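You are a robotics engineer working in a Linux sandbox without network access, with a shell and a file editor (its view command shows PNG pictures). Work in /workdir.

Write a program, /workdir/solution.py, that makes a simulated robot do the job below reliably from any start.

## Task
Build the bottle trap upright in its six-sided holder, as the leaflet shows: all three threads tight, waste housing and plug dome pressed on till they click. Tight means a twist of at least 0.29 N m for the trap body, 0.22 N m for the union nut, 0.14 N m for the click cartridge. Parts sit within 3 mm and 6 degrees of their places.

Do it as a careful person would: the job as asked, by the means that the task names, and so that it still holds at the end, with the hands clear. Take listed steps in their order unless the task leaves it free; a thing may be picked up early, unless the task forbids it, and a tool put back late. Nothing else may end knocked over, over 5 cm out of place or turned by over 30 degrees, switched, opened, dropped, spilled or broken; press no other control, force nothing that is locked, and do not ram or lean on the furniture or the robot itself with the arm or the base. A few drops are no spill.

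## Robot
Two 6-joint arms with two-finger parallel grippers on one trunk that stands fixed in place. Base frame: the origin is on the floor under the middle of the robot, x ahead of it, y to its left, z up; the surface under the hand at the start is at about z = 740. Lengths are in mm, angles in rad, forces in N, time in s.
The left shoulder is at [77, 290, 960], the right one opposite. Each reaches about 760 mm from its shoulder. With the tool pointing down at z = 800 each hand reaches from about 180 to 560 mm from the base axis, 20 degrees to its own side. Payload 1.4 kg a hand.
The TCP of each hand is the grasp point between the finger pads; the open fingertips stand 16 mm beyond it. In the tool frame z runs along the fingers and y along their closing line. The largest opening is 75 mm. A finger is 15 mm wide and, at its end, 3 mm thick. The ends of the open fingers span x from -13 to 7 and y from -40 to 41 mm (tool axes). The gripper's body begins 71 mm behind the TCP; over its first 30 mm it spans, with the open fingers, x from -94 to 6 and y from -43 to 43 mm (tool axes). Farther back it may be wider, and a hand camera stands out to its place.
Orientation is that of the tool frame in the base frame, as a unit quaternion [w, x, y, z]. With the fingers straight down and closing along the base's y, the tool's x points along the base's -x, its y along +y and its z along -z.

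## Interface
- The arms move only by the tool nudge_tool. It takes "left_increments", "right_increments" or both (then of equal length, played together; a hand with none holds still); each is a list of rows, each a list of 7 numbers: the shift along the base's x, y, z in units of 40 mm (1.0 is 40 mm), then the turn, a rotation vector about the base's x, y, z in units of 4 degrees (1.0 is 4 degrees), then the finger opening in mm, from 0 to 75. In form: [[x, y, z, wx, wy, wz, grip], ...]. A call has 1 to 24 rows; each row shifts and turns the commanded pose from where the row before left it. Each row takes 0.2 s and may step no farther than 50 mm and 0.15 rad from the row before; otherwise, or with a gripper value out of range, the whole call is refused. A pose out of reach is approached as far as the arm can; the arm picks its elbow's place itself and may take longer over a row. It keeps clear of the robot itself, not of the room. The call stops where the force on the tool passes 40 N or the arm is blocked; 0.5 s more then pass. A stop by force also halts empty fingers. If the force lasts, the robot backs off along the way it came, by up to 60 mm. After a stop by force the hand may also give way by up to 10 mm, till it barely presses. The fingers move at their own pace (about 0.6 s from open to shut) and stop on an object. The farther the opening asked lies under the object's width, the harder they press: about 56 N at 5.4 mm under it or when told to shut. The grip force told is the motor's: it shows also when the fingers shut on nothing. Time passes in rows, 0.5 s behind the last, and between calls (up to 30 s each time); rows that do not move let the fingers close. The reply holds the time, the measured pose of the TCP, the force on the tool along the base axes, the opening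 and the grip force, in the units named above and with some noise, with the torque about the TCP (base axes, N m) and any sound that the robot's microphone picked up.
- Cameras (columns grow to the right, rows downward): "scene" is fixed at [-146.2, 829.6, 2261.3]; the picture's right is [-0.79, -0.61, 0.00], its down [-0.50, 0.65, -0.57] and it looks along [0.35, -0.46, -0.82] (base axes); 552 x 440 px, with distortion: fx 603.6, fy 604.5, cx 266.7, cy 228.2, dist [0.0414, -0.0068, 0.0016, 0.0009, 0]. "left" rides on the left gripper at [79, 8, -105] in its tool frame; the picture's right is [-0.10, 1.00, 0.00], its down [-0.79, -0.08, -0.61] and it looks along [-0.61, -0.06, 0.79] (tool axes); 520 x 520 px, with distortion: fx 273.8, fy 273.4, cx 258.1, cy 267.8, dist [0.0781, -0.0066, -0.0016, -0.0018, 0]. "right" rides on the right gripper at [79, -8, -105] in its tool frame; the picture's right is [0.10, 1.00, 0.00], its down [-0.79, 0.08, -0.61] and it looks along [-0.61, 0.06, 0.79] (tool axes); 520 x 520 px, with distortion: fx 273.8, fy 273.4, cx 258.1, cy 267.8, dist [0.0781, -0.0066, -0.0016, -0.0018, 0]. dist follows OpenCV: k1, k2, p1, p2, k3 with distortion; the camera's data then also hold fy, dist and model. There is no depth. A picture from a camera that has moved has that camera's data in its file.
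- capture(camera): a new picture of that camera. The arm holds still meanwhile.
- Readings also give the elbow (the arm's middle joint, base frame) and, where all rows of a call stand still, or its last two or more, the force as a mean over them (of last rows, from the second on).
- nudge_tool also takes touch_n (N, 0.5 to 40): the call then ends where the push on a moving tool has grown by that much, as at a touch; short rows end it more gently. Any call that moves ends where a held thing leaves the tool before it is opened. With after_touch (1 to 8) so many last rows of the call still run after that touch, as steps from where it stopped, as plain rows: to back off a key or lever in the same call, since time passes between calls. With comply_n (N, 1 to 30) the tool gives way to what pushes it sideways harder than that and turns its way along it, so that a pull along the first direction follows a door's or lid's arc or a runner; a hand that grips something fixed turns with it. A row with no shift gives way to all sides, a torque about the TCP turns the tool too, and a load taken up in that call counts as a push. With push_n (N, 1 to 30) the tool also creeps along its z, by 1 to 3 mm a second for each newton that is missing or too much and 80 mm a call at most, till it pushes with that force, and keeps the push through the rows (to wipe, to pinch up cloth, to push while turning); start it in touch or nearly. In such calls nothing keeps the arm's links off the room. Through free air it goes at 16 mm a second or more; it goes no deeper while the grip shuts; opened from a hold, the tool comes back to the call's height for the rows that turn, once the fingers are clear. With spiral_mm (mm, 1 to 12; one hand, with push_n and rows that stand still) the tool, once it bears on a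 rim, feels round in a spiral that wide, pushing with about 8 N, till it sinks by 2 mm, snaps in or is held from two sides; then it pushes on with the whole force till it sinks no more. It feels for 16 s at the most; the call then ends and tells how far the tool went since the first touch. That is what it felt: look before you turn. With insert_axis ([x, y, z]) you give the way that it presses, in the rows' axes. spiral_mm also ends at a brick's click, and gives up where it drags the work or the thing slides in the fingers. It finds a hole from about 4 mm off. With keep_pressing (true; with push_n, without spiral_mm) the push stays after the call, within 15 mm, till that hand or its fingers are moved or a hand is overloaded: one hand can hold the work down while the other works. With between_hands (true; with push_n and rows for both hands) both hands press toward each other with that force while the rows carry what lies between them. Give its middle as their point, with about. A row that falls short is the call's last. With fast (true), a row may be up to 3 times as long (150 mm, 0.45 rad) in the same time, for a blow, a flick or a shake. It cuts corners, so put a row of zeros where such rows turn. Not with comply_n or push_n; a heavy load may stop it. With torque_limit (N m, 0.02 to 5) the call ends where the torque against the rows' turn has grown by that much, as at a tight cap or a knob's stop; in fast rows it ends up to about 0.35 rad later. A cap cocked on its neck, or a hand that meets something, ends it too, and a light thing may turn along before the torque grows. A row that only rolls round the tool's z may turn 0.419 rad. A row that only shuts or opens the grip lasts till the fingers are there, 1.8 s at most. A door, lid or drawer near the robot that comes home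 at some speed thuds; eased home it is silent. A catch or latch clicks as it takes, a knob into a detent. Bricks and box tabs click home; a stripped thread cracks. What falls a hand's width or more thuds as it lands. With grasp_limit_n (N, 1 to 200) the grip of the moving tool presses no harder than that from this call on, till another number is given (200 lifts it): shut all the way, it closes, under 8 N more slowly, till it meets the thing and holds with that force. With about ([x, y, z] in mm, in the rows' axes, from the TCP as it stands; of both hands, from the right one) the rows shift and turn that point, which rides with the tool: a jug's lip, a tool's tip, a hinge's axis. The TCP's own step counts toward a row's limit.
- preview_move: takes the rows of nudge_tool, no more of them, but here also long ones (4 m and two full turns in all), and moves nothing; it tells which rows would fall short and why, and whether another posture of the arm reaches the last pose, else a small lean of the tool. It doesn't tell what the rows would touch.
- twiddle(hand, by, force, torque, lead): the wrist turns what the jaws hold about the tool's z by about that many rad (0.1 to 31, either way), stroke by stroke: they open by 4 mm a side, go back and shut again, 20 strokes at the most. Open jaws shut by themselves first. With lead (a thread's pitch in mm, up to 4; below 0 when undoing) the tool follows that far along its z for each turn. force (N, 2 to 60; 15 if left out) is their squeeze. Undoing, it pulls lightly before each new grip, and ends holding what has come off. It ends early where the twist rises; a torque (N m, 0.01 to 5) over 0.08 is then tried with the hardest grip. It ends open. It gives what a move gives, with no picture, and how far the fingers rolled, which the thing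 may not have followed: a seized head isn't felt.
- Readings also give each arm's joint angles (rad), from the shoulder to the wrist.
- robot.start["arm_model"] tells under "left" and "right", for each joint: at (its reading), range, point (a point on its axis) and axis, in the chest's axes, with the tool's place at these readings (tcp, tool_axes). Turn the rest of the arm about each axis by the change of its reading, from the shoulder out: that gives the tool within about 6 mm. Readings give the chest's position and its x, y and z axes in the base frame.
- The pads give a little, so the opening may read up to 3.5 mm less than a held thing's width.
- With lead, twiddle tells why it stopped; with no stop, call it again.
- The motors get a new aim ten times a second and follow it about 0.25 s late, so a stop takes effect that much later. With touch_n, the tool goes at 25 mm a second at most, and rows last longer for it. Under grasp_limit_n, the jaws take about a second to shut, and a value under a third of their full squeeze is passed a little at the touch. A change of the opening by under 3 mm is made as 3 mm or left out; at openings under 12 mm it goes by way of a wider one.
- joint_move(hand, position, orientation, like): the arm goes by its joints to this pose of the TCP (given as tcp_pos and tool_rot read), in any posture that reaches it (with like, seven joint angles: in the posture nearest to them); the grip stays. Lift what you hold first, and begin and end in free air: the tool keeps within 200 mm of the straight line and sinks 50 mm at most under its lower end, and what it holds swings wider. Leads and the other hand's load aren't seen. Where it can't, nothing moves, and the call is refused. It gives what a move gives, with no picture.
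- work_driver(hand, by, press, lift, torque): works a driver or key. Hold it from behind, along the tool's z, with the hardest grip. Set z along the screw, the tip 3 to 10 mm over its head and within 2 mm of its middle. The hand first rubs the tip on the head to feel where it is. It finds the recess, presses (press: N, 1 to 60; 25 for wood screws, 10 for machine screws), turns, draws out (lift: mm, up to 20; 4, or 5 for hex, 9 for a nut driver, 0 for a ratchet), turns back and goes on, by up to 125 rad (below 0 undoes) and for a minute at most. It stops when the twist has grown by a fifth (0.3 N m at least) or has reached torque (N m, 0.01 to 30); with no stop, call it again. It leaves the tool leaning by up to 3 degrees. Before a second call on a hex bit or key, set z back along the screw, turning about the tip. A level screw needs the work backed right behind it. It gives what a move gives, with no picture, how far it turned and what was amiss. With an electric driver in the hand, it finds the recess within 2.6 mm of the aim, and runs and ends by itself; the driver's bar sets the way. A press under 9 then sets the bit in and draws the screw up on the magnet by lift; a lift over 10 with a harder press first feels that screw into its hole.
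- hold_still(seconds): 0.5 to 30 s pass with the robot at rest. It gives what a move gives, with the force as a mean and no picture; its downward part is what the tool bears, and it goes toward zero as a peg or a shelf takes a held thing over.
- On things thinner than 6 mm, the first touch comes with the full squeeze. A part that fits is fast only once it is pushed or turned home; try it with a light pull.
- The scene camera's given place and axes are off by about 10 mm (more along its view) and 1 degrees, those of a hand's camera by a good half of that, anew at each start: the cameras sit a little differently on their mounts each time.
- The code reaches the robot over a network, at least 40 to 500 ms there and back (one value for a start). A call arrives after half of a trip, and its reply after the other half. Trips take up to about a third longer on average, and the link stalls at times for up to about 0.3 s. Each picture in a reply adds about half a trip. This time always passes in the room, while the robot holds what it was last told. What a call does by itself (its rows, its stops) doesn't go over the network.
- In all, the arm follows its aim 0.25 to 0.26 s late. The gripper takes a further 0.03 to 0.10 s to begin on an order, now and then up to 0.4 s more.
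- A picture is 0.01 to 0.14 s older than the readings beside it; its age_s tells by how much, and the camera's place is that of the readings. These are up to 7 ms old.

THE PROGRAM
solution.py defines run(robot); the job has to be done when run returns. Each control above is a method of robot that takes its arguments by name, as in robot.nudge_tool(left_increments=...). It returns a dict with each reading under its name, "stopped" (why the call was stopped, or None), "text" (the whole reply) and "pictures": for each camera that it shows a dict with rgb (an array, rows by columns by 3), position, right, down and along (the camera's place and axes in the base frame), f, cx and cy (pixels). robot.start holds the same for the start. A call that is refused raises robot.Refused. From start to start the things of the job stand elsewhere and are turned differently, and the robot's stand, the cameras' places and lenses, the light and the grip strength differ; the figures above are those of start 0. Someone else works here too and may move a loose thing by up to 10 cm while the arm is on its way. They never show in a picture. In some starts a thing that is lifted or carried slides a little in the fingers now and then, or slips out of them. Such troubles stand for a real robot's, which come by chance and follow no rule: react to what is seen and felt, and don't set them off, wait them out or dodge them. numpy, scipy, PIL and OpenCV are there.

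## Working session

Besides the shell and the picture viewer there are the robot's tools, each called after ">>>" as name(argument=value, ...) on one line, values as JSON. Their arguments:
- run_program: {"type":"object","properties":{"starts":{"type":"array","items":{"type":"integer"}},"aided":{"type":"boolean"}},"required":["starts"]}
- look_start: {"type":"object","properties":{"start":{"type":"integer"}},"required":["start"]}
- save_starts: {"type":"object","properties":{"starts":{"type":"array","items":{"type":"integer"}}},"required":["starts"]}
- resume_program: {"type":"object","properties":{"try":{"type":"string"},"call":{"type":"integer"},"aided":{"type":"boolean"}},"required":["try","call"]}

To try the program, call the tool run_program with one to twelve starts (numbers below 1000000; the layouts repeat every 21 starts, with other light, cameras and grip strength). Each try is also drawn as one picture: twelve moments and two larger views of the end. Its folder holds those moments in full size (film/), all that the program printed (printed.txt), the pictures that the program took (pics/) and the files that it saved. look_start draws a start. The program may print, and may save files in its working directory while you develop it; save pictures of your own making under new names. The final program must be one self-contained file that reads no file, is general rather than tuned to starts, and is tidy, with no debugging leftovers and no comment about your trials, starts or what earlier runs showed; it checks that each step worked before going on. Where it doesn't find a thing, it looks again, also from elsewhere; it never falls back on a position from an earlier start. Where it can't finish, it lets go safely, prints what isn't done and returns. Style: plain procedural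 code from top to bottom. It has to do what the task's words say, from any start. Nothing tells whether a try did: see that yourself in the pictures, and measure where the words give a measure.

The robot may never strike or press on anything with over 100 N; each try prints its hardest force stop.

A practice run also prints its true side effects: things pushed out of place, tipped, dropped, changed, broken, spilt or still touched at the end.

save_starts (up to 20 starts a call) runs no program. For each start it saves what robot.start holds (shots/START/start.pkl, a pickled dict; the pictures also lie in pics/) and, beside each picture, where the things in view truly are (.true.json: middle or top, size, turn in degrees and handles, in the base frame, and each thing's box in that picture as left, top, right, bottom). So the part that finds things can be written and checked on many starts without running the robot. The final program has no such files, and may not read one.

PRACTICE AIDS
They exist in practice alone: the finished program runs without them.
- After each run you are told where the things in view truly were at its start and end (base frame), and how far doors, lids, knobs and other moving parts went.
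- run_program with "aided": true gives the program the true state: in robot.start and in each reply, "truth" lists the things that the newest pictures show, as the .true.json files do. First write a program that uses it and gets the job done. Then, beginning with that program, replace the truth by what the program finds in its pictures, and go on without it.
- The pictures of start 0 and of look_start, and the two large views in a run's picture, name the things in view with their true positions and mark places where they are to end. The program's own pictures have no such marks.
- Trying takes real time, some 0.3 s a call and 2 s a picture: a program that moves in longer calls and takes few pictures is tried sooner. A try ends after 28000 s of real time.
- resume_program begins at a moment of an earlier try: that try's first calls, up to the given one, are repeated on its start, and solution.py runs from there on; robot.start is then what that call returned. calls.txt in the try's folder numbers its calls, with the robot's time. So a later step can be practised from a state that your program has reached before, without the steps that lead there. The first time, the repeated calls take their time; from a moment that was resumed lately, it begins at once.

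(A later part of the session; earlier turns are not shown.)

```bash
cd /workdir/dev && cat xlog.py && cat t30.py t32.py lr.py sm.sh lg.sh
```

```text
import pickle, time, os, traceback
SHORT={'trap cup':'cup','cup seal':'seal','trap body':'body','dip tube':'tube','cone washer':'washer','union nut':'nut','waste housing':'housing','basin gasket':'gasket','waste strainer':'strainer','click cartridge':'cartridge','plug dome':'dome'}
TRUTH={}; VERB=[0]; LOG=open('log.txt','w'); DEPTH=[0]; OPEN=[]; NSHOT=[0]
exec(open('/workdir/dev/dbg.py').read())
def log(*a): print('%4d'%getattr(getattr(S,'robot',0),'n',0),' '*DEPTH[0],*a,file=LOG,flush=True)
class Spy:
    def __init__(s,r,n=0): s.r=r; s.start=r.start; s.take(r.start); s.n=n; s.Refused=r.Refused
    def take(s,reply):
        for t in reply.get('truth') or []:
            if t['name'] in SHORT: TRUTH[SHORT[t['name']]]=t
        return reply
    def __getattr__(s,n):
        def call(**k):
            s.n+=1; r=s.take(getattr(s.r,n)(**k))
            if n!='capture' and (r['stopped'] and 'torque' not in str(r['stopped']) or 'heard' in r['text'] or 'reach' in r['text']): log('!!',r['stopped'],extra_text(r)[:200])
            return r
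        return call
def extra_text(r): return ' | '.join(l for l in r['text'].split('\n') if not l.startswith(('left_','right_','time','chest','head pan','left joints allow','right joints allow','stops so far')) and l.strip())
def tr(n):
    if n not in TRUTH: return ''
    t=TRUTH[n]; return 'T[%s %s yaw %s tilt %s z %s]'%(n,t['centre'][:2],t['yaw'],t['tilt'],t['foot_top_z'])
def checkpoint(**more):
    pickle.dump(({k:v for k,v in vars(S).items() if k not in('robot','finds')},TRUTH,more),open('state_%d.pkl'%S.robot.n,'wb'))
def restore(robot,run,n):
    d,T,more=pickle.load(open(f'/workdir/runs/{run}/state_{n}.pkl','rb')); vars(S).update(dict(motor={},trail={h:0. for h in SIDE},tried=[])); vars(S).update(d); TRUTH.update(T); S.robot=Spy(robot,n); return more
def report(tag,hand):
    r=S.reply; log('%-8s'%tag,'at',here(hand)[0].round(1),'lag',(aim(hand)[0]-here(hand)[0]).round(1),'F',r[hand+'_contact_force'],'T',r[hand+'_torque'],'gap',r[hand+'_finger_gap'])
def flush_shots():
    for v,k in OPEN:
        M=[m for m in v.marks if len(m[1])]
        if len(M)>3: M=[max(M,key=lambda m:m[0])]
        if not M: continue
        P=np.vstack([m[1] for m in M]); c=(P.min(0)+P.max(0))/2
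        try:
            im=crop_draw(v,c,max(norm(P-c).max()*1.1,35),[m[1] for m in M],size=400)
            cv2.putText(im,'%d %s '%(k,v.hand[0])+' '.join('%.2f'%m[0] for m in M),(3,14),0,.5,(255,255,0),1); cv2.imwrite('s%04d.jpg'%k,im[...,::-1])
        except Exception: pass
    del OPEN[:-1]
def wrap_fn(name,before=None,after=None,indent=True):
    f=globals()[name]
    def g(*a,**k):
        if before: before(*a,**k)
        DEPTH[0]+=indent
        try: r=f(*a,**k)
        finally: DEPTH[0]-=indent
        if after: after(r,*a,**k)
        return r
    globals()[name]=g
def _looked(v,cam):
    if len(OPEN)>1: flush_shots()
    v.marks=[]; OPEN.append((v,S.robot.n))
wrap_fn('look',after=_looked)
def _located(f,views,outline,*a):
    for view in views:
        if any(view is v for v,_ in OPEN) and not S.unseen: view.marks.append((f.support,trace(view,outline,f.pose)[0]))
wrap_fn('locate',after=_located)
REC=[]
wrap_fn('note',after=lambda r,*a: hasattr(S,'command') and REC.append(('n',S.robot.n,dict(S.read),dict(S.command),{h:(r[h+'_contact_force'],r[h+'_torque']) for h in SIDE})),indent=False)
def _reg(s,view,others):
    REC.append(('r',S.robot.n,view.hand,s,view.marks[-1][0] if view.marks else 0,view.read))
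    log('reg',view.hand[0],s.round(1),'%.2f/%d'%(view.marks[-1][0],len(view.marks[-1][1])) if view.marks else ''); view.marks=[]
wrap_fn('register',after=_reg)
wrap_fn('see_in_tower',after=lambda f,views,name,poses,anchor,*a: log('see',name,'%.2f(%.2f)/%d'%(f.support,f.least,f.count),'moved',(f.point-place(poses[0],anchor*UP)).round(1),'at',(f.point-S.fixed['holder'][0]).round(1),'lean',(f.pose[1][:2,2]/DEG).round(1),tr(name)))
wrap_fn('see_resting',after=lambda f,view,name,pose,within: log('resting',name,within,'%.2f/%d'%(f.support,f.count),(f.pose[0]-pose[0]).round(1),(turn_vector(f.pose[1]@pose[1].T)/DEG).round(1),tr(name)))
wrap_fn('see_held',after=lambda f,view,name: log('held',name,'%.2f/%d'%(f.support,f.count),(compose(invert(view.tool),f.pose)[0]-S.hold[view.hand].pose[0]).round(1),(turn_vector(compose(invert(view.tool),f.pose)[1]@S.hold[view.hand].pose[1].T)/DEG).round(1),'gap',view.gap,tr(name)))
def _stage(tag):
    def f(*a,**k):
        checkpoint(stage=tag,args=a); log('=====',tag,*[x for x in a if isinstance(x,str)],'t%.0f'%S.reply['time'],'cpu%.0f'%time.process_time())
    return f
for _n in ('build_in','put_in','tighten','shift_part','check_seat','flatten_ring'): wrap_fn(_n,before=_stage(_n))
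wrap_fn('take',before=lambda n,h,w,*a: log('take',n,h,w[0],(np.array(w[1:])/DEG).round(),'q2 %.2f'%inverse(h,compose(S.places[n],grasp(n,*w)),True)[2]),after=lambda r,n,h,*a: log('taken',r,'gap',S.gap[h]))
wrap_fn('plan_direct',after=lambda r,n,o: log('direct',n,len(o),'%.2f'%r[0]))
wrap_fn('plan_move',after=lambda r,n,*a: log('move',n,'%.2f'%r[0],r[3][0].round() if len(r)>1 else ''))
FITS=[]
wrap_fn('fit_resting',after=lambda f,v,n,*a: FITS.append((f,n)))
wrap_fn('find_parts',before=lambda *a,**k: FITS.clear(),after=lambda r,v,names,*a,**k: log('found',len(v),'missing',r,' '.join('%s %.2f%s'%(n,max([f.score for f,m in FITS if m==n],default=0),centre_of(n,S.places[n]).round() if n in S.places else '') for n in names)))
wrap_fn('find_again',before=lambda n,near,*a,**k: log('FIND AGAIN',n,near.round(),tr(n)),after=lambda r,n,*a,**k: log('found again',S.places[n][0].round(),S.places[n][1][:,2],tr(n)))
wrap_fn('survey',after=lambda r: log('holder',S.fixed['holder'][0],bearing(S.fixed['holder'][1][:,0])/DEG,'leaflet',S.fixed['leaflet'][0],*[tr(n) for n in PARTS]))
wrap_fn('watch',after=lambda r,h,*a: log('watch',S.watcher,here(h)[0].round()))
wrap_fn('lower',after=lambda r,h,s,ax,d,*a: report('lowered %.1f of %.1f'%(r,d),h))
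wrap_fn('press',after=lambda r,h,m: report('pressed %s'%r,h))
wrap_fn('see_seated',after=lambda f,n,*a: log('SEAT',n,'%.2f'%f.support,f.miss.round(1),(f.lean[:2]/DEG).round(1)))
wrap_fn('press_ring',before=lambda n,h,l: log('PRESS RING',n,l.round(2)))
def _trouble(self,*a): Exception.__init__(self,*a); log('TROUBLE',*a)
Trouble.__init__=_trouble
wrap_fn('plan_strokes',after=lambda r,*a: log('strokes',(np.array(r)/DEG).round()))
wrap_fn('screw',before=lambda *a: VERB.__setitem__(0,1),after=lambda r,n,h: (VERB.__setitem__(0,0),log('screwed',n,round(r/DEG))))
wrap_fn('send',after=lambda r,h,p,*a,**k: VERB[0] and (VERB[0]>1 or len(p)<3 and S.grip[h]==0 and not k or 'torque_limit' in k) and report('send%d'%len(p),h),indent=False)
_run=run
def guarded(f,*a):
    try: f(*a)
    except Exception: log(traceback.format_exc()); print(traceback.format_exc()[-600:])
    finally: flush_shots(); pickle.dump(REC,open('rec.pkl','wb')); log('END t%.0f'%S.reply['time'],'cpu%.0f'%time.process_time(),*[tr(n) for n in S.built])
def run(robot): guarded(_run,Spy(robot))
exec(open('lr.py').read())
import sys
np.set_printoptions(suppress=True,linewidth=200,precision=1)
run,st,a,b,h=sys.argv[1],*map(int,sys.argv[2:5]),sys.argv[5]
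T,more=load(run,st)
R=pickle.load(open(rdir(run)+'/rec.pkl','rb'))
names=[n for n in [*S.places,*S.fixed]]
obs={n:surroundings(part_blocks(n,S.places[n]) if n in S.places else fixed_blocks(n),False) for n in names if n!='leaflet'}
for r in R:
    if r[0]=='n' and a<=r[1]<=b:
        p=true_pose(h,r[2][h]); c=true_pose(h,r[3][h]); bl=arm_balls(h,p,hand_balls(h,float(sys.argv[6])))
        best=sorted((min((f(bl[k:k+1]),k) for k in range(len(bl))),n) for n,f in obs.items())[:2]
        print(r[1],p[0],'cmd',c[0]-p[0],'rot',turn_vector(c[1]@p[1].T)/DEG,'F',r[4][h][0],r[4][h][1],' '.join('%s %.0f(%d)'%(n,d,k) for (d,k),n in best))
exec(open('lr.py').read())
import sys
np.set_printoptions(suppress=True,linewidth=200,precision=2)
run,st,a,b,h=sys.argv[1],*map(int,sys.argv[2:5]),sys.argv[5]
T,more=load(run,st)
R=pickle.load(open(rdir(run)+'/rec.pkl','rb')); q0=None
hold=S.hold[h].pose
for r in R:
    if r[0]=='n' and a<=r[1]<=b:
        q=inverse(h,r[2][h],True); c=inverse(h,r[3][h],True); q0=q if q0 is None else q0
        p=compose(true_pose(h,r[2][h]),hold)
        print(r[1],'foot',(p[0]-S.fixed['holder'][0]).round(1),'q',(q-q0)/DEG,'cmd-q',(c-q)/DEG,'F',r[4][h][0])
    if r[0]=='r' and a<=r[1]<=b and r[2]==h: print('   reg',r[3])
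print(q0, weight_torques(h,q0))
exec(open('dv.py').read())
import glob, json, time
SHORT={'trap cup':'cup','cup seal':'seal','trap body':'body','dip tube':'tube','cone washer':'washer','union nut':'nut','waste housing':'housing','basin gasket':'gasket','waste strainer':'strainer','click cartridge':'cartridge','plug dome':'dome'}
H={**{k:(520,100,0) for k in (2,4,9,10,11,14,15,19)},7:(520,50,0),**{k:(520,0,0) for k in (0,1,12,17)},6:(520,-50,0),8:(520,-100,0),18:(520,-100,0),5:(520,-300,0),13:(570,-150,0),**{k:(514.2,-228.6,-45) for k in (3,16,20)}}
def rdir(run): return glob.glob(f'/workdir/runs/{run}')[0]
def load(run,n=None):
    d=rdir(run); fs=sorted(glob.glob(d+'/state_*.pkl'),key=lambda f:int(f.split('_')[-1][:-4]))
    f=fs[0] if n is None else fs[-1] if n<0 else d+'/state_%d.pkl'%n
    st,T,more=pickle.load(open(f,'rb')); vars(S).clear(); vars(S).update(st); return T,more
def pics(run,lo=1,hi=99999,gap=75.):
    views=[]; S.gap={h:gap for h in SIDE}
    calls=[int(l.split()[0]) for l in open(rdir(run)+'/calls.txt') if 'capture' in l]
    fs=[f for f in sorted(glob.glob(rdir(run)+'/pics/*.png'),key=lambda f:int(f.split('/')[-1].split('_')[0])) if int(f.split('/')[-1].split('_')[0])]
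    for k,f in zip(calls[len(calls)-len(fs):],fs):
        cam=f[:-4].split('_')[-1]
        if lo<=k<=hi and cam in SIDE:
            j=json.load(open(f[:-4]+'.json')); j['rgb']=cv2.imread(f)[...,::-1].copy(); views.append(make_view(j,cam)); views[-1].k=k
    return views
def recal():
    S.errors={h:ERROR_USUAL.copy() for h in SIDE}; S.world*=0
    for _ in range(6): update_errors()
def show_fit(views,name,pose,r=50):
    c=centre_of(name,pose); ims=[]
    for v in views:
        im=crop_draw(v,c,r,[trace(v,part_outline(name),pose)[0]],size=330); cv2.putText(im,'%d %s'%(v.k,v.hand[0]),(3,14),0,.5,(255,255,0),1); ims.append(im)
    return ims
def defaults():
    for k,v in dict(motor={},trail={h:0. for h in SIDE},tried=[]).items():
        if not hasattr(S,k): setattr(S,k,v)
_load=load
def load(run,n=None):
    r=_load(run,n); defaults(); return r
def replay(run,start,hi=119):
    """redo the calibration from a run's pictures"""
    st=load_start(start); begin(FakeRobot(st))
    f=sorted(glob.glob(rdir(run)+'/pics/*scene.png'))[-1]; j=json.load(open(f[:-4]+'.json')); j['rgb']=cv2.imread(f)[...,::-1].copy()
    find_workplace([make_view(j)]); V=pics(run,3,hi)
    for h in SIDE: measure_mount([v for v in V if v.hand==h][:6])
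    for v in V: locate_view(v); learn_from(v)
    for v in V: locate_view(v)
    return V
#!/bin/bash
# sm.sh RUN : one-line-per-step summary
python3 - "$@" <<'PY'
import sys,re
for run in sys.argv[1:]:
    out=[]
    for l in open(f'/workdir/runs/{run}/log.txt'):
        w=l.split()
        if len(w)<2 or not w[0].isdigit(): continue
        if w[1]=='=====' and w[2]=='build_in': out.append(f'| {w[0]} {w[3].upper()}')
        elif w[1]=='=====' and w[2]=='shift_part': out.append('mv:'+w[3])
        elif w[1]=='taken' and w[2]=='False': out.append(f'miss@{w[0]}')
        elif w[1]=='lowered': out.append('L' if float(w[2])>float(w[4])-3 else f'l{float(w[2]):.0f}')
        elif w[1]=='PRESS': out.append('PR')
        elif w[1]=='SEAT': out.append('s'+w[3][1:])
        elif w[1]=='TROUBLE': out.append(f'TR@{w[0]}')
        elif w[1]=='FIND': out.append(f'FIND@{w[0]}')
        elif w[1]=='screwed': out.append(w[3]+'deg')
        elif w[1]=='pressed': out.append('click' if w[2]=='True' else 'NOCLICK')
        elif w[1]=='!!' and 'snap' not in l:
            t='F!'+w[0] if 'force' in l else 'oa' if 'other arm' in l else 'rb' if "robot's body" in l else '!'+w[0]
            if t!=out[-1] if out else True: out.append(t)
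        elif w[1]=='END': out.append(f'| END {w[0]} {w[3]}')
    print(run,' '.join(out))
PY
#!/bin/bash
# lg.sh RUN from to [pattern to drop]
awk -v a=$2 -v b=$3 '$1+0>=a && $1+0<=b' /workdir/runs/$1/log.txt | grep -v "${4:-^$}" | sed 's/  */ /g; s/\[ /[/g; s/ \]/]/g' | cut -c1-${W:-200}
```

```bash
cd /workdir/dev && W=190 ./lg.sh 055_start47 790 960 'reg ' | head -90
```

```text
 793 resting strainer 4 0.71/91 [-0.3 0. 0.2] [-0.2 0.4 -0.] T[strainer [398.0, 24.0] yaw 59.0 tilt 180 z [740.0, 762.0]]
 797 held strainer 0.66/82 [-3.6 -0.1 1.] [-0. -1. 0.] gap 56.5 T[strainer [383.0, 16.0] yaw 45.0 tilt 179 z [789.0, 812.0]]
 797 taken True gap 56.5
 809 lowered 12.5 of 14.0 at [323.1 -44.4 777.3] lag [-0.8 -0.6 -2.8] F [-2.0, -0.4, 3.7] T [-0.05, 0.03, -0.04] gap 56.5
 813 resting strainer 20 0.21/96 [8.9 -21.2 0.1] [-1.2 -0.3 -21.8] T[strainer [341.0, -84.0] yaw 100.0 tilt 0 z [740.0, 762.0]]
 813 direct strainer 162 0.64
 813 take strainer right 0 [-30. 54. 0.] q2 1.27
 816 resting strainer 14 0.21/154 [17.5 -1.1 0.1] [0.4 0.4 32.5] T[strainer [341.0, -84.0] yaw 100.0 tilt 0 z [740.0, 762.0]]
 816 FIND AGAIN strainer [320. -40. 770.] T[strainer [341.0, -84.0] yaw 100.0 tilt 0 z [740.0, 762.0]]
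 821 found 2 missing [] strainer 0.74[341. -83. 751.]
 821 found again [340. -83. 740.] [0. 0. 1.] T[strainer [341.0, -84.0] yaw 100.0 tilt 0 z [740.0, 762.0]]
 821 taken False gap 74.5
 821 direct strainer 227 1.00
 821 take strainer right 0 [45. 30. 0.] q2 2.36
 823 resting strainer 14 0.65/177 [0.6 1.1 -1.1] [0. 0.1 -0.] T[strainer [341.0, -84.0] yaw 100.0 tilt 0 z [740.0, 762.0]]
 828 resting strainer 4 0.63/177 [0. -0.1 -0.2] [0. 0. 0.] T[strainer [341.0, -84.0] yaw 100.0 tilt 0 z [740.0, 762.0]]
 832 held strainer 0.60/177 [0.5 0. 0.4] [-0. 0. 0.] gap 58.4 T[strainer [328.0, -94.0] yaw 100.0 tilt 0 z [789.0, 811.0]]
 832 taken True gap 58.4
 832 ===== put_in strainer right t1527 cpu148
 836 watch left [476. -172. 1007.]
 838 see housing 0.67(0.65)/278 moved [-0.2 -0. 0.1] at [-0.2 -0. 217.1] lean [0.2 0.1] T[housing [520.0, -300.0] yaw -103.0 tilt 0 z [908.0, 957.0]]
 838 see strainer 0.57(0.51)/250 moved [-3.3 -0. 1.8] at [-5.6 -2.3 239.8] lean [0.4 -0.] T[strainer [515.0, -302.0] yaw 55.0 tilt 0 z [978.0, 1001.0]]
 843 see housing 0.70(0.69)/257 moved [0. -0. -0.1] at [-0.2 -0.1 217.1] lean [0.2 0.1] T[housing [520.0, -300.0] yaw -103.0 tilt 0 z [908.0, 957.0]]
 843 see strainer 0.54(0.45)/241 moved [0.3 0.3 0.2] at [0.1 1. 226.1] lean [0. -0.] T[strainer [521.0, -299.0] yaw 55.0 tilt 0 z [965.0, 987.0]]
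 847 see housing 0.70(0.69)/254 moved [0. 0. -0.] at [-0.1 -0. 217.1] lean [0.2 0.1] T[housing [520.0, -300.0] yaw -103.0 tilt 0 z [908.0, 957.0]]
 847 see strainer 0.59(0.59)/245 moved [0.8 0.7 -0.5] at [0.6 1. 223.] lean [0.2 -0.] T[strainer [521.0, -299.0] yaw 55.0 tilt 0 z [962.0, 985.0]]
 852 see housing 0.70(0.68)/259 moved [0. -0. -0.1] at [-0.1 -0. 217.] lean [0.3 0.1] T[housing [520.0, -300.0] yaw -103.0 tilt 0 z [908.0, 957.0]]
 852 see strainer 0.60(0.60)/246 moved [0.1 1. -0.7] at [0.5 0.5 222.8] lean [0.1 0.] T[strainer [520.0, -299.0] yaw 55.0 tilt 0 z [962.0, 985.0]]
 860 lowered 9.3 of 6.0 at [517.6 -301.4 977.4] lag [1.4 -1. 1.3] F [2.3, -0.6, 1.0] T [0.03, 0.04, 0.02] gap 58.3
 863 ===== check_seat strainer right t1576 cpu152
 865 see strainer 0.66(0.64)/264 moved [-0.3 -0.1 3.1] at [-0.3 -0.1 215.1] lean [0. 0.9] T[strainer [520.0, -300.0] yaw 54.0 tilt 1 z [943.0, 966.0]]
 865 SEAT strainer 0.66 [-0.3 -0.1 3.1] [0. 0.9]
 866 watch right [477. -312. 1005.]
 868 see strainer 0.65(0.61)/247 moved [0.1 -0.1 3.2] at [0.1 -0.1 215.2] lean [-0.1 1.] T[strainer [520.0, -300.0] yaw 54.0 tilt 1 z [943.0, 966.0]]
 868 SEAT strainer 0.65 [0.1 -0.1 3.2] [-0.1 1.]
 869 watch left [477. -173. 1003.]
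 871 see strainer 0.64(0.59)/243 moved [-0.1 -0.2 3.2] at [-0.1 -0.2 215.2] lean [-0.1 1.] T[strainer [520.0, -300.0] yaw 54.0 tilt 1 z [943.0, 966.0]]
 871 SEAT strainer 0.64 [-0.1 -0.2 3.2] [-0.1 1.]
 872 watch right [477. -312. 1005.]
 874 see strainer 0.65(0.61)/243 moved [0. -0.1 3.2] at [0. -0.1 215.2] lean [-0.1 1.] T[strainer [520.0, -300.0] yaw 54.0 tilt 1 z [943.0, 966.0]]
 874 SEAT strainer 0.65 [0. -0.1 3.2] [-0.1 1.]
 874 TROUBLE the strainer doesn't sit in its place
 874 ===== build_in strainer t1588 cpu155
 874 direct strainer 74 0.99
 874 take strainer right 0 [45. 30. 0.] q2 1.44
 878 resting strainer 14 0.59/177 [2.6 1. -1.6] [-0.1 0. 0.] T[strainer [520.0, -300.0] yaw 54.0 tilt 1 z [943.0, 966.0]]
 884 resting strainer 4 0.60/179 [0.3 0.6 0.4] [-0.1 -0.1 0.] T[strainer [520.0, -300.0] yaw 54.0 tilt 1 z [943.0, 966.0]]
 894 held strainer 0.60/179 [-1.6 -0. -0.8] [0. 0. -0.] gap 58.5 T[strainer [506.0, -300.0] yaw 54.0 tilt 1 z [1011.0, 1035.0]]
 894 taken True gap 58.5
 894 ===== put_in strainer right t1622 cpu156
 898 watch left [473. -173. 1006.]
 900 see housing 0.67(0.66)/282 moved [-0.2 -0. 0.1] at [-0.2 -0. 217.1] lean [0.1 0.1] T[housing [520.0, -300.0] yaw -103.0 tilt 0 z [908.0, 957.0]]
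 900 see strainer 0.57(0.54)/254 moved [-2.4 -0.2 1.3] at [-4.4 -1.6 240.4] lean [-0. 0.5] T[strainer [516.0, -302.0] yaw 54.0 tilt 1 z [979.0, 1002.0]]
 904 see housing 0.69(0.68)/258 moved [-0. -0. -0.] at [-0.2 -0. 217.1] lean [0.2 0.1] T[housing [520.0, -300.0] yaw -103.0 tilt 0 z [908.0, 957.0]]
 904 see strainer 0.57(0.52)/244 moved [-0.1 -0.1 0.8] at [-0.2 -0.2 227.5] lean [-0.1 0.1] T[strainer [520.0, -300.0] yaw 54.0 tilt 1 z [966.0, 989.0]]
 907 see housing 0.69(0.67)/258 moved [0. 0. -0.1] at [-0.2 -0. 217.] lean [0.2 0.] T[housing [520.0, -300.0] yaw -103.0 tilt 0 z [908.0, 957.0]]
 907 see strainer 0.56(0.51)/248 moved [0.2 0.1 -0.6] at [-0.2 0.5 223.7] lean [0.1 0.] T[strainer [520.0, -300.0] yaw 54.0 tilt 1 z [963.0, 986.0]]
 916 lowered 10.5 of 6.0 at [515.1 -299.5 974.5] lag [0.7 0.2 -0.2] F [1.8, -0.4, 0.3] T [-0.01, 0.05, 0.01] gap 58.5
 919 ===== check_seat strainer right t1661 cpu159
 921 see strainer 0.65(0.62)/268 moved [-0.6 -0. 2.9] at [-0.6 -0. 214.9] lean [0. 1.1] T[strainer [520.0, -300.0] yaw 54.0 tilt 1 z [942.0, 966.0]]
 921 SEAT strainer 0.65 [-0.6 -0. 2.9] [0. 1.1]
 922 watch right [478. -312. 1008.]
 924 see strainer 0.65(0.62)/249 moved [-0.3 -0. 3.] at [-0.3 -0. 215.] lean [-0.1 1.3] T[strainer [520.0, -300.0] yaw 54.0 tilt 1 z [942.0, 966.0]]
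 924 SEAT strainer 0.65 [-0.3 -0. 3.] [-0.1 1.3]
 925 watch left [473. -174. 1003.]
 927 see strainer 0.63(0.59)/245 moved [-0.2 0.1 2.9] at [-0.2 0.1 214.9] lean [-0.1 1.3] T[strainer [520.0, -300.0] yaw 54.0 tilt 1 z [942.0, 966.0]]
 927 SEAT strainer 0.63 [-0.2 0.1 2.9] [-0.1 1.3]
 928 watch right [478. -312. 1009.]
 930 see strainer 0.65(0.60)/245 moved [-0.1 0.1 2.9] at [-0.1 0.1 214.9] lean [-0.1 1.3] T[strainer [520.0, -300.0] yaw 54.0 tilt 1 z [942.0, 966.0]]
 930 SEAT strainer 0.65 [-0.1 0.1 2.9] [-0.1 1.3]
 930 TROUBLE the strainer doesn't sit in its place
 930 ===== build_in strainer t1673 cpu162
 930 direct strainer 74 0.94
 930 take strainer right 0 [15. 30. 0.] q2 1.36
 934 resting strainer 14 0.63/177 [2.3 1. -1.6] [-0. 0. -0.] T[strainer [520.0, -300.0] yaw 54.0 tilt 1 z [942.0, 966.0]]
 942 resting strainer 4 0.66/177 [0.2 0.1 0.8] [-0.1 -0. 0.] T[strainer [520.0, -300.0] yaw 54.0 tilt 1 z [942.0, 966.0]]
 946 held strainer 0.58/177 [-0.4 -0. 0.1] [0. -0. -0.] gap 58.4 T[strainer [508.0, -292.0] yaw 54.0 tilt 1 z [1008.0, 1032.0]]
 946 taken True gap 58.4
 946 ===== put_in strainer right t1703 cpu163
 950 watch left [478. -174. 1008.]
 952 see housing 0.66(0.63)/286 moved [-0.2 -0. 0.1] at [-0.2 -0. 217.1] lean [0.2 0.] T[housing [520.0, -300.0] yaw -103.0 tilt 0 z [908.0, 957.0]]
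 952 see strainer 0.56(0.52)/251 moved [-1.9 0.1 0.7] at [-2.7 -2.5 239.6] lean [0.1 0.2] T[strainer [517.0, -302.0] yaw 83.0 tilt 0 z [979.0, 1001.0]]
 955 see housing 0.68(0.66)/259 moved [0. 0. -0.] at [-0.1 -0. 217.1] lean [0.3 0.1] T[housing [520.0, -300.0] yaw -103.0 tilt 0 z [908.0, 957.0]]
 955 see strainer 0.54(0.46)/244 moved [0.2 -0.4 0.5] at [-0.2 -1. 226.4] lean [-0.1 0.1] T[strainer [520.0, -301.0] yaw 84.0 tilt 1 z [966.0, 988.0]]
 958 see housing 0.69(0.67)/261 moved [-0. 0. -0.] at [-0.2 0. 217.] lean [0.2 0.1] T[housing [520.0, -300.0] yaw -103.0 tilt 0 z [908.0, 957.0]]
 958 see strainer 0.57(0.52)/245 moved [-0.2 -0.2 -0.4] at [-0.3 -0.8 223.7] lean [0. 0.4] T[strainer [519.0, -301.0] yaw 84.0 tilt 1 z [963.0, 986.0]]
```

```bash
cd /workdir/dev && W=200 ./lg.sh 055_start47 700 790 'reg ' | grep -i "gasket\|=====\|held strainer\|TROUBLE\|!!" | head -50; W=200 ./lg.sh 055_start47 959 990 'reg '; tail -1 ../runs/055_start47/log.txt
```

```text
 706 !! None heard: snap
 716 ===== check_seat housing right t1322 cpu133
 718 ===== build_in gasket t1322 cpu134
 718 direct gasket 98 0.68
 718 take gasket right 1 [300. 22. 0.] q2 1.77
 723 resting gasket 14 0.59/122 [0.7 1.1 -0.8] [0. 0. 0.] T[gasket [496.0, -399.0] yaw -138.0 tilt 0 z [740.0, 748.0]]
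 732 resting gasket 4 0.55/106 [-0.5 -1.7 0.4] [-0. 0. -0.] T[gasket [496.0, -399.0] yaw -138.0 tilt 0 z [740.0, 748.0]]
 739 held gasket 0.55/96 [0.9 -0.4 1.1] [0.6 0.4 -0.3] gap 5.1 T[gasket [490.0, -390.0] yaw -134.0 tilt 0 z [791.0, 800.0]]
 739 ===== put_in gasket right t1360 cpu135
 745 see gasket 0.65(0.56)/198 moved [-2.3 0.2 -3.3] at [-4.3 0.5 234.] lean [2.4 -0.] T[gasket [516.0, -300.0] yaw -75.0 tilt 2 z [973.0, 983.0]]
 748 see gasket 0.64(0.53)/202 moved [-0.2 0. 0.3] at [0.2 0.2 225.7] lean [0.4 -0.1] T[gasket [520.0, -300.0] yaw -75.0 tilt 1 z [965.0, 974.0]]
 751 see gasket 0.60(0.54)/198 moved [0.3 -0.1 -0.5] at [-0.5 0.2 219.6] lean [0.4 0.] T[gasket [520.0, -300.0] yaw -75.0 tilt 1 z [959.0, 968.0]]
 753 ===== flatten_ring gasket right t1390 cpu138
 755 see gasket 0.60(0.40)/192 moved [-0.1 -0.1 2.1] at [-0.1 -0.1 218.1] lean [0.8 0.5] T[gasket [520.0, -300.0] yaw -75.0 tilt 1 z [954.0, 963.0]]
 755 SEAT gasket 0.60 [-0.1 -0.1 2.1] [0.8 0.5]
 755 ===== check_seat gasket right t1390 cpu139
 757 see gasket 0.60(0.40)/192 moved [-0.2 -0.1 2.1] at [-0.2 -0.1 218.1] lean [1. 0.5] T[gasket [520.0, -300.0] yaw -75.0 tilt 1 z [954.0, 963.0]]
 757 SEAT gasket 0.60 [-0.2 -0.1 2.1] [1. 0.5]
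 757 ===== build_in strainer t1390 cpu140
 778 held strainer 0.60/177 [0.1 0. 0.6] [-0. 0. 0.] gap 58.1 T[strainer [271.0, 64.0] yaw 80.0 tilt 0 z [789.0, 812.0]]
 778 ===== put_in strainer right t1431 cpu141
 779 !! stopped in row 4 (right hand): the held thing left the tool; the commanded pose is now the measured one stopped in row 4 (right hand): the held thing left the tool; the commanded pose is now t
 779 TROUBLE the strainer slipped out of the fingers
 779 ===== build_in strainer t1434 cpu141
 784 ===== shift_part strainer t1441 cpu143
 961 see housing 0.70(0.68)/256 moved [0. -0.1 0.1] at [-0.2 -0. 217.1] lean [0.2 0.] T[housing [520.0, -300.0] yaw -103.0 tilt 0 z [908.0, 957.0]]
 961 see strainer 0.56(0.52)/245 moved [0.3 0.2 0.2] at [0.6 0.3 224.1] lean [0.2 0.2] T[strainer [520.0, -300.0] yaw 84.0 tilt 1 z [964.0, 987.0]]
 968 lowered 9.7 of 6.0 at [514.4 -299.8 975.5] lag [0.7 1.2 1.1] F [3.0, -0.4, 1.1] T [0.03, 0.01, 0.04] gap 58.4
 971 ===== check_seat strainer right t1743 cpu166
 973 see strainer 0.66(0.64)/272 moved [-0.4 -0.2 2.7] at [-0.4 -0.2 214.7] lean [-0.2 1.2] T[strainer [520.0, -300.0] yaw 83.0 tilt 2 z [942.0, 966.0]]
 973 SEAT strainer 0.66 [-0.4 -0.2 2.7] [-0.2 1.2]
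 973 ===== build_in cartridge t1743 cpu167
 973 direct cartridge 281 0.44
 973 take cartridge right 0 [-90. 90. 0.] q2 1.95
 978 resting cartridge 14 0.75/88 [0.8 -0.7 -3.] [-0.2 -1. 0.2] T[cartridge [352.0, -328.0] yaw 168.0 tilt 90 z [740.0, 762.0]]
 983 resting cartridge 4 0.72/82 [0.6 0.4 -0.2] [-0.1 -0.2 0.1] T[cartridge [352.0, -328.0] yaw 168.0 tilt 90 z [740.0, 762.0]]
1234  END t2287 cpu184 T[cup [520.0, -300.0] yaw 150.0 tilt 0 z [748.0, 806.0]] T[seal [520.0, -299.0] yaw -3.0 tilt 0 z [792.0, 796.0]] T[body [527.0, -304.0] yaw -31.0 tilt 0 z [796.0, 868.0]] T[tube [519.0, -300.0] yaw 75.0 tilt 0 z [824.0, 924.0]] T[washer [520.0, -300.0] yaw -33.0 tilt 0 z [868.0, 876.0]] T[nut [520.0, -300.0] yaw -151.0 tilt 0 z [856.0, 880.0]] T[housing [519.0, -300.0] yaw -104.0 tilt 0 z [908.0, 957.0]] T[gasket [519.0, -300.0] yaw -76.0 tilt 0 z [952.0, 960.0]] T[strainer [519.0, -300.0] yaw 77.0 tilt 0 z [941.0, 963.0]] T[cartridge [519.0, -300.0] yaw 168.0 tilt 0 z [926.0, 984.0]] T[dome [519.0, -300.0] yaw 116.0 tilt 0 z [976.0, 998.0]]
```

```bash
cd /workdir/dev && for n in seal gasket strainer washer tube; do echo == $n; for r in ../runs/052_* ../runs/055_*; do grep -B1 "SEAT $n" $r/log.txt | grep -v '^--' | paste - - | sed 's/  */ /g' | awk -v r=$(basename $r) '{s=$0; sub(/.*T\[/,"",s); sub(/ yaw [^ ]*/,"",s); print r, s}' | sed 's/SEAT [a-z]*//' | cut -c5-130; done; done | awk '{printf "%s\n",$0}' | head -120
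```

```text
== seal
start49 seal [520.0, 50.0] tilt 0 z [792.0, 796.0]]	 231  0.50 [ 0.9 -0.1 0.4] [ 0.2 -0.9]
start49 seal [520.0, 50.0] tilt 0 z [792.0, 796.0]]	 233  0.49 [ 1. -0. 0.3] [ 0.2 -1.1]
start50 seal [520.0, -100.0] tilt 0 z [792.0, 796.0]]	 175  0.59 [-0.3 -0.2 -0. ] [ 1.3 -0. ]
start50 seal [520.0, -100.0] tilt 0 z [792.0, 796.0]]	 177  0.59 [-0.3 -0.2 0. ] [1.3 0.2]
start51 seal [521.0, 100.0] tilt 13 z [789.0, 811.0]]	 245  0.40 [ 0.6 -0.4 4.9] [12.2 -1.5]
start51 seal [521.0, 100.0] tilt 13 z [789.0, 811.0]]	 267  0.51 [ 1.2 -1.2 4.5] [13.2 -1.5]
start51 seal [522.0, 100.0] tilt 13 z [789.0, 811.0]]	 289  0.48 [ 1.3 -1. 4.7] [13.1 -1.6]
start51 seal [522.0, 100.0] tilt 13 z [789.0, 811.0]]	 311  0.49 [ 1.2 -1.2 4.6] [13.2 -1.5]
start52 seal [520.0, 100.0] tilt 0 z [792.0, 796.0]]	 171  0.47 [ 2. -0.1 -1.4] [-0.6 0.2]
start52 seal [520.0, 100.0] tilt 0 z [792.0, 796.0]]	 173  0.44 [0.3 0.4 0.6] [ 0.1 -0. ]
start53 seal [521.0, 99.0] tilt 0 z [792.0, 796.0]]	 365  0.53 [ 0.4 -0.1 0. ] [1.8 0.8]
start53 seal [521.0, 99.0] tilt 0 z [792.0, 796.0]]	 367  0.53 [ 0.6 -0.2 0.1] [1.6 0.6]
start55 seal [571.0, -151.0] tilt 0 z [792.0, 796.0]]	 194  0.45 [-0.2 -0.2 -0.1] [ 1.3 -0.2]
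start55 seal [571.0, -151.0] tilt 0 z [792.0, 796.0]]	 196  0.46 [-0.4 -0.3 0. ] [ 1.7 -0. ]
start56 seal [521.0, 100.0] tilt 0 z [792.0, 796.0]]	 177  0.67 [ 0.3 -0. -0. ] [2.1 0.1]
start56 seal [521.0, 100.0] tilt 0 z [792.0, 796.0]]	 179  0.66 [0.3 0. 0. ] [2.1 0.1]
start57 seal [520.0, 100.0] tilt 0 z [792.0, 796.0]]	 160  0.56 [ 0. -0. -0.6] [0.5 0.5]
start57 seal [520.0, 100.0] tilt 0 z [792.0, 796.0]]	 162  0.56 [-0. -0.1 -0.5] [0.5 0.2]
start59 seal [520.0, 0.0] tilt 0 z [792.0, 796.0]]	 203  0.47 [-0.2 -0.3 -0.4] [-0.1 -0. ]
start59 seal [520.0, 0.0] tilt 0 z [792.0, 796.0]]	 205  0.48 [-0.3 -0.2 -0.4] [-0.2 -0.1]
start61 seal [521.0, 99.0] tilt 0 z [792.0, 796.0]]	 186  0.55 [ 0.4 -0.1 -0.1] [1.7 1. ]
start61 seal [521.0, 99.0] tilt 0 z [792.0, 796.0]]	 188  0.54 [ 0.4 -0.1 -0. ] [1.5 1. ]
start62 seal [509.0, -227.0] tilt 0 z [792.0, 796.0]]	 176  0.60 [ 0.5 0.2 -0.1] [0.5 0.4]
start62 seal [509.0, -227.0] tilt 0 z [792.0, 796.0]]	 178  0.59 [ 0.5 0.3 -0.2] [0.3 0.1]
start46 seal [521.0, 100.0] tilt 0 z [792.0, 796.0]]	 167  0.48 [ 0.9 0.4 -0.1] [1.7 0.7]
start46 seal [521.0, 100.0] tilt 0 z [792.0, 796.0]]	 169  0.48 [ 0.8 0.4 -0.1] [1.6 0.6]
start47 seal [520.0, -299.0] tilt 0 z [801.0, 806.0]]	 197  0.54 [1.5 0.8 5.7] [ 2. -4.7]
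start47 seal [520.0, -299.0] tilt 0 z [801.0, 806.0]]	 218  0.45 [0.7 0.6 7.1] [ 4.8 -0.5]
start47 seal [520.0, -299.0] tilt 0 z [801.0, 806.0]]	 237  0.50 [0.2 1.1 6.2] [-0.5 6.2]
start47 seal [520.0, -299.0] tilt 3 z [798.0, 806.0]]	 257  0.56 [1.5 0.6 5.8] [-4.4 -3.7]
start49 seal [520.0, 50.0] tilt 0 z [792.0, 796.0]]	 214  0.60 [-0.3 0.9 -0.1] [ 0.3 -0.2]
start49 seal [520.0, 50.0] tilt 0 z [792.0, 796.0]]	 216  0.62 [-0.2 0.9 -0.1] [ 0.2 -0.2]
start53 seal [520.0, 99.0] tilt 0 z [792.0, 796.0]]	 165  0.54 [ 0.4 -0. -0.1] [0. 1.3]
start53 seal [520.0, 99.0] tilt 0 z [792.0, 796.0]]	 167  0.54 [-0.2 0.1 0.2] [0.6 0.4]
start55 seal [571.0, -150.0] tilt 0 z [792.0, 796.0]]	 177  0.47 [ 0.4 -0.1 0.1] [1.7 0.4]
start55 seal [571.0, -150.0] tilt 0 z [792.0, 796.0]]	 179  0.47 [ 0.3 -0.1 0.2] [1.8 0.4]
start58 seal [510.0, -227.0] tilt 0 z [792.0, 796.0]]	 370  0.63 [ 0.1 -0.2 0.4] [1.7 0.9]
start58 seal [510.0, -227.0] tilt 0 z [792.0, 796.0]]	 372  0.62 [ 0. -0.3 0.4] [1.7 1.1]
start60 seal [520.0, -100.0] tilt 0 z [792.0, 796.0]]	 177  0.53 [0.2 0.3 0.1] [0.7 0.2]
start60 seal [520.0, -100.0] tilt 0 z [792.0, 796.0]]	 179  0.52 [0.1 0.3 0.3] [0.6 0.5]
start63 seal [517.0, -3.0] tilt 20 z [788.0, 816.0]]	 189  0.47 [-1.3 -1.8 5.9] [ -8.9 -14.3]
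start63 seal [517.0, -4.0] tilt 26 z [785.0, 818.0]]	 208  0.53 [-2.4 -4.8 6.2] [-13.1 -20.9]
start63 seal [517.0, -4.0] tilt 26 z [785.0, 818.0]]	 209  0.56 [-2.5 -4.8 6.2] [-13.2 -20.9]
start63 seal [517.0, -4.0] tilt 26 z [785.0, 818.0]]	 212  0.52 [-1.8 -5. 5.8] [-13.2 -20.5]
start63 seal [517.0, -4.0] tilt 26 z [785.0, 818.0]]	 215  0.58 [-1.9 -4.4 6.4] [-12.8 -19.2]
start63 seal [517.0, -4.0] tilt 26 z [785.0, 818.0]]	 218  0.61 [-0.9 -4.4 6.2] [-13.3 -19.2]
start63 seal [521.0, 0.0] tilt 0 z [792.0, 796.0]]	 372  0.50 [ 0.2 -0.2 0.3] [1.5 0.3]
start63 seal [521.0, 0.0] tilt 0 z [792.0, 796.0]]	 374  0.50 [ 0.1 -0.2 0.3] [1.4 0.2]
start66 seal [509.0, -226.0] tilt 0 z [792.0, 796.0]]	 191  0.53 [ 1.6 -0.2 -0.6] [-2. -0.3]
start66 seal [509.0, -226.0] tilt 0 z [792.0, 796.0]]	 193  0.52 [ 0.5 -0.1 0.2] [1. 0.2]
start72 seal [520.0, 100.0] tilt 0 z [792.0, 796.0]]	 197  0.46 [ 0.1 -0.4 -0.8] [ 0.4 -0.5]
start72 seal [520.0, 100.0] tilt 0 z [792.0, 796.0]]	 199  0.47 [ 0. -0.2 -0.8] [ 0.7 -0.6]
start73 seal [520.0, 100.0] tilt 0 z [792.0, 796.0]]	 152  0.54 [ 0.8 0.5 -0.6] [1.8 1.5]
start73 seal [520.0, 100.0] tilt 0 z [792.0, 796.0]]	 154  0.53 [ 0.8 0.4 -0.7] [1.8 1.8]
start83 seal [510.0, -226.0] tilt 0 z [792.0, 796.0]]	 158  0.63 [ 0.6 0.2 -0.5] [ 0.8 -0.3]
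start83 seal [510.0, -226.0] tilt 0 z [792.0, 796.0]]	 160  0.62 [ 0.6 0.2 -0.5] [ 0.8 -0.2]
== gasket
start50 gasket [521.0, -100.0] tilt 0 z [952.0, 960.0]]	 643  0.65 [ 1.2 -0.2 -0.8] [ 1.8 -0.3]
start50 gasket [521.0, -100.0] tilt 0 z [952.0, 960.0]]	 645  0.68 [ 1.2 -0.1 -0.8] [ 1.8 -0. ]
start51 gasket [520.0, 102.0] tilt 1 z [952.0, 961.0]]	 792  0.53 [-0.6 0.1 0.3] [ 1.3 -0.6]
start51 gasket [520.0, 102.0] tilt 1 z [952.0, 961.0]]	 794  0.54 [-0.6 -0. 0.3] [ 1.3 -0.7]
start52 gasket [520.0, 100.0] tilt 1 z [952.0, 961.0]]	 660  0.54 [-0.1 0.7 0.1] [0.7 1.8]
start52 gasket [520.0, 100.0] tilt 1 z [952.0, 961.0]]	 662  0.55 [-0.1 0.7 0.1] [0.8 1.8]
start53 gasket [520.0, 101.0] tilt 0 z [952.0, 960.0]]	 806  0.49 [ 0.1 1. -0.6] [2.9 1.4]
start53 gasket [520.0, 101.0] tilt 0 z [952.0, 960.0]]	 808  0.49 [-0.1 1. -0.5] [2.9 1.3]
start56 gasket [520.0, 100.0] tilt 0 z [952.0, 960.0]]	 615  0.64 [ 0.6 -0.5 -0.2] [ 1.5 -0.6]
start56 gasket [520.0, 100.0] tilt 0 z [952.0, 960.0]]	 617  0.63 [ 0.7 -0.3 -0.3] [ 1.5 -0.5]
start57 gasket [520.0, 101.0] tilt 0 z [952.0, 960.0]]	 593  0.52 [-0.4 -0.1 -0.3] [ 2.1 -1.7]
start57 gasket [520.0, 101.0] tilt 0 z [952.0, 960.0]]	 595  0.52 [-0.4 -0.2 -0.2] [ 2.1 -1.8]
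start59 gasket [520.0, -1.0] tilt 0 z [952.0, 960.0]]	 641  0.53 [ 0.1 -1. -0.2] [ 2.1 -1.6]
start59 gasket [520.0, -1.0] tilt 0 z [952.0, 960.0]]	 643  0.54 [ 0.1 -1.1 -0.2] [ 2.2 -1.7]
start61 gasket [520.0, 100.0] tilt 0 z [952.0, 960.0]]	 626  0.63 [ 0.6 -0.4 -1. ] [1.7 1.4]
start61 gasket [520.0, 100.0] tilt 0 z [952.0, 960.0]]	 628  0.63 [ 0.5 -0.5 -0.9] [1.7 1.2]
start62 gasket [509.0, -226.0] tilt 0 z [952.0, 960.0]]	 803  0.54 [-0.3 -0.1 -0.5] [ 1.6 -4.5]
start62 gasket [509.0, -226.0] tilt 0 z [952.0, 960.0]]	 805  0.52 [-0.2 -0. -0.4] [ 1.9 -4.4]
start46 gasket [520.0, 100.0] tilt 0 z [952.0, 960.0]]	 662  0.52 [ 0.1 0. -0.3] [ 2.3 -1.5]
start46 gasket [520.0, 100.0] tilt 0 z [952.0, 960.0]]	 664  0.52 [ 0. 0. -0.3] [ 2.5 -1.4]
start47 gasket [520.0, -300.0] tilt 1 z [954.0, 963.0]]	 755  0.60 [-0.1 -0.1 2.1] [0.8 0.5]
start47 gasket [520.0, -300.0] tilt 1 z [954.0, 963.0]]	 757  0.60 [-0.2 -0.1 2.1] [1. 0.5]
start49 gasket [520.0, 51.0] tilt 0 z [952.0, 960.0]]	 671  0.58 [ 0.4 0.4 -0.3] [ 1.5 -0.5]
start49 gasket [520.0, 51.0] tilt 0 z [952.0, 960.0]]	 673  0.57 [ 0.4 0.4 -0.3] [ 1.5 -0.4]
start53 gasket [520.0, 100.0] tilt 0 z [952.0, 960.0]]	 639  0.57 [-0.7 0.8 -0.4] [2.8 1.7]
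start53 gasket [520.0, 100.0] tilt 0 z [952.0, 960.0]]	 641  0.57 [-0.6 0.8 -0.4] [2.8 1.6]
start55 gasket [570.0, -151.0] tilt 0 z [952.0, 960.0]]	 711  0.54 [-1.1 -1.2 1. ] [ 1.6 -0.2]
start55 gasket [570.0, -151.0] tilt 0 z [952.0, 960.0]]	 713  0.55 [-1.2 -1.2 1. ] [ 1.4 -0.1]
start58 gasket [510.0, -226.0] tilt 0 z [952.0, 960.0]]	 893  0.59 [-0.1 0.2 -0.4] [ 1.4 -4.1]
start58 gasket [510.0, -226.0] tilt 0 z [952.0, 960.0]]	 895  0.59 [ 0.2 0.2 -0.4] [ 1.4 -4.2]
start60 gasket [521.0, -101.0] tilt 0 z [952.0, 960.0]]	 636  0.64 [ 1. -0.7 -0.8] [ 1.8 -0.3]
start60 gasket [521.0, -101.0] tilt 0 z [952.0, 960.0]]	 638  0.65 [ 0.9 -0.7 -0.6] [ 1.5 -0.3]
start63 gasket [520.0, 0.0] tilt 0 z [952.0, 960.0]]	 812  0.50 [-1.6 -0.5 0.6] [ 2.2 -1.1]
start63 gasket [520.0, 0.0] tilt 0 z [952.0, 960.0]]	 814  0.49 [-1.5 -0.4 0.5] [ 2.3 -1.3]
start66 gasket [508.0, -228.0] tilt 1 z [954.0, 962.0]]	 705  0.67 [ 0. -1. 1.1] [ 0.2 -0.5]
start66 gasket [508.0, -228.0] tilt 1 z [954.0, 962.0]]	 707  0.66 [ 0.1 -0.9 1. ] [ 0.2 -0.5]
start72 gasket [519.0, 100.0] tilt 0 z [952.0, 960.0]]	 692  0.51 [-0.2 -0.9 -0.3] [ 2.9 -1.3]
start72 gasket [519.0, 100.0] tilt 0 z [952.0, 960.0]]	 694  0.51 [-0.4 -1.2 -0.2] [ 2.9 -1.2]
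start73 gasket [519.0, 100.0] tilt 0 z [952.0, 960.0]]	 681  0.64 [-0.3 -0.1 -0.8] [3.1 0.4]
start73 gasket [519.0, 100.0] tilt 0 z [952.0, 960.0]]	 683  0.63 [-0.3 -0.1 -0.8] [3. 0.4]
start83 gasket [509.0, -226.0] tilt 0 z [952.0, 960.0]]	 683  0.61 [-0.4 0.2 -0.2] [ 1.6 -2.7]
start83 gasket [509.0, -226.0] tilt 0 z [952.0, 960.0]]	 685  0.62 [-0.3 0.2 -0.2] [ 1.6 -2.7]
== strainer
start50 strainer [520.0, -100.0] tilt 0 z [941.0, 963.0]]	 694  0.71 [ 0.1 -0.3 0.3] [ 1.1 -0.3]
start51 strainer [519.0, 101.0] tilt 1 z [941.0, 964.0]]	 843  0.64 [-0.1 0.2 0.2] [0.5 0.4]
start52 strainer [519.0, 100.0] tilt 1 z [941.0, 964.0]]	 706  0.60 [-0.3 -0.3 0.1] [ 0.4 -0.2]
start53 strainer [520.0, 100.0] tilt 0 z [941.0, 963.0]]	 856  0.64 [-1.2 -0.2 0.2] [ 1.3 -0.2]
start56 strainer [519.0, 101.0] tilt 0 z [941.0, 963.0]]	 664  0.68 [-0.7 0.4 0.4] [0.9 0. ]
start57 strainer [519.0, 99.0] tilt 0 z [941.0, 963.0]]	 641  0.65 [-1.5 -1.3 0.5] [ 0.7 -0.1]
start59 strainer [520.0, 0.0] tilt 0 z [941.0, 963.0]]	 691  0.64 [-0.6 -0.1 0.2] [ 1.1 -0. ]
start61 strainer [521.0, 100.0] tilt 0 z [941.0, 963.0]]	 681  0.64 [ 2.2 -1. -0.3] [0.5 0.4]
start62 strainer [509.0, -226.0] tilt 0 z [941.0, 963.0]]	 854  0.63 [-0.2 0. -0.1] [ 0.4 -0.5]
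start46 strainer [521.0, 99.0] tilt 0 z [941.0, 963.0]]	 725  0.64 [ 0.3 -1.1 0. ] [1. 0.9]
start47 strainer [520.0, -300.0] tilt 1 z [943.0, 966.0]]	 865  0.66 [-0.3 -0.1 3.1] [0. 0.9]
start47 strainer [520.0, -300.0] tilt 1 z [943.0, 966.0]]	 868  0.65 [ 0.1 -0.1 3.2] [-0.1 1. ]
start47 strainer [520.0, -300.0] tilt 1 z [943.0, 966.0]]	 871  0.64 [-0.1 -0.2 3.2] [-0.1 1. ]
start47 strainer [520.0, -300.0] tilt 1 z [943.0, 966.0]]	 874  0.65 [ 0. -0.1 3.2] [-0.1 1. ]
start47 strainer [520.0, -300.0] tilt 1 z [942.0, 966.0]]	 921  0.65 [-0.6 -0. 2.9] [0. 1.1]
start47 strainer [520.0, -300.0] tilt 1 z [942.0, 966.0]]	 924  0.65 [-0.3 -0. 3. ] [-0.1 1.3]
start47 strainer [520.0, -300.0] tilt 1 z [942.0, 966.0]]	 927  0.63 [-0.2 0.1 2.9] [-0.1 1.3]
start47 strainer [520.0, -300.0] tilt 1 z [942.0, 966.0]]	 930  0.65 [-0.1 0.1 2.9] [-0.1 1.3]
start47 strainer [520.0, -300.0] tilt 2 z [942.0, 966.0]]	 973  0.66 [-0.4 -0.2 2.7] [-0.2 1.2]
```

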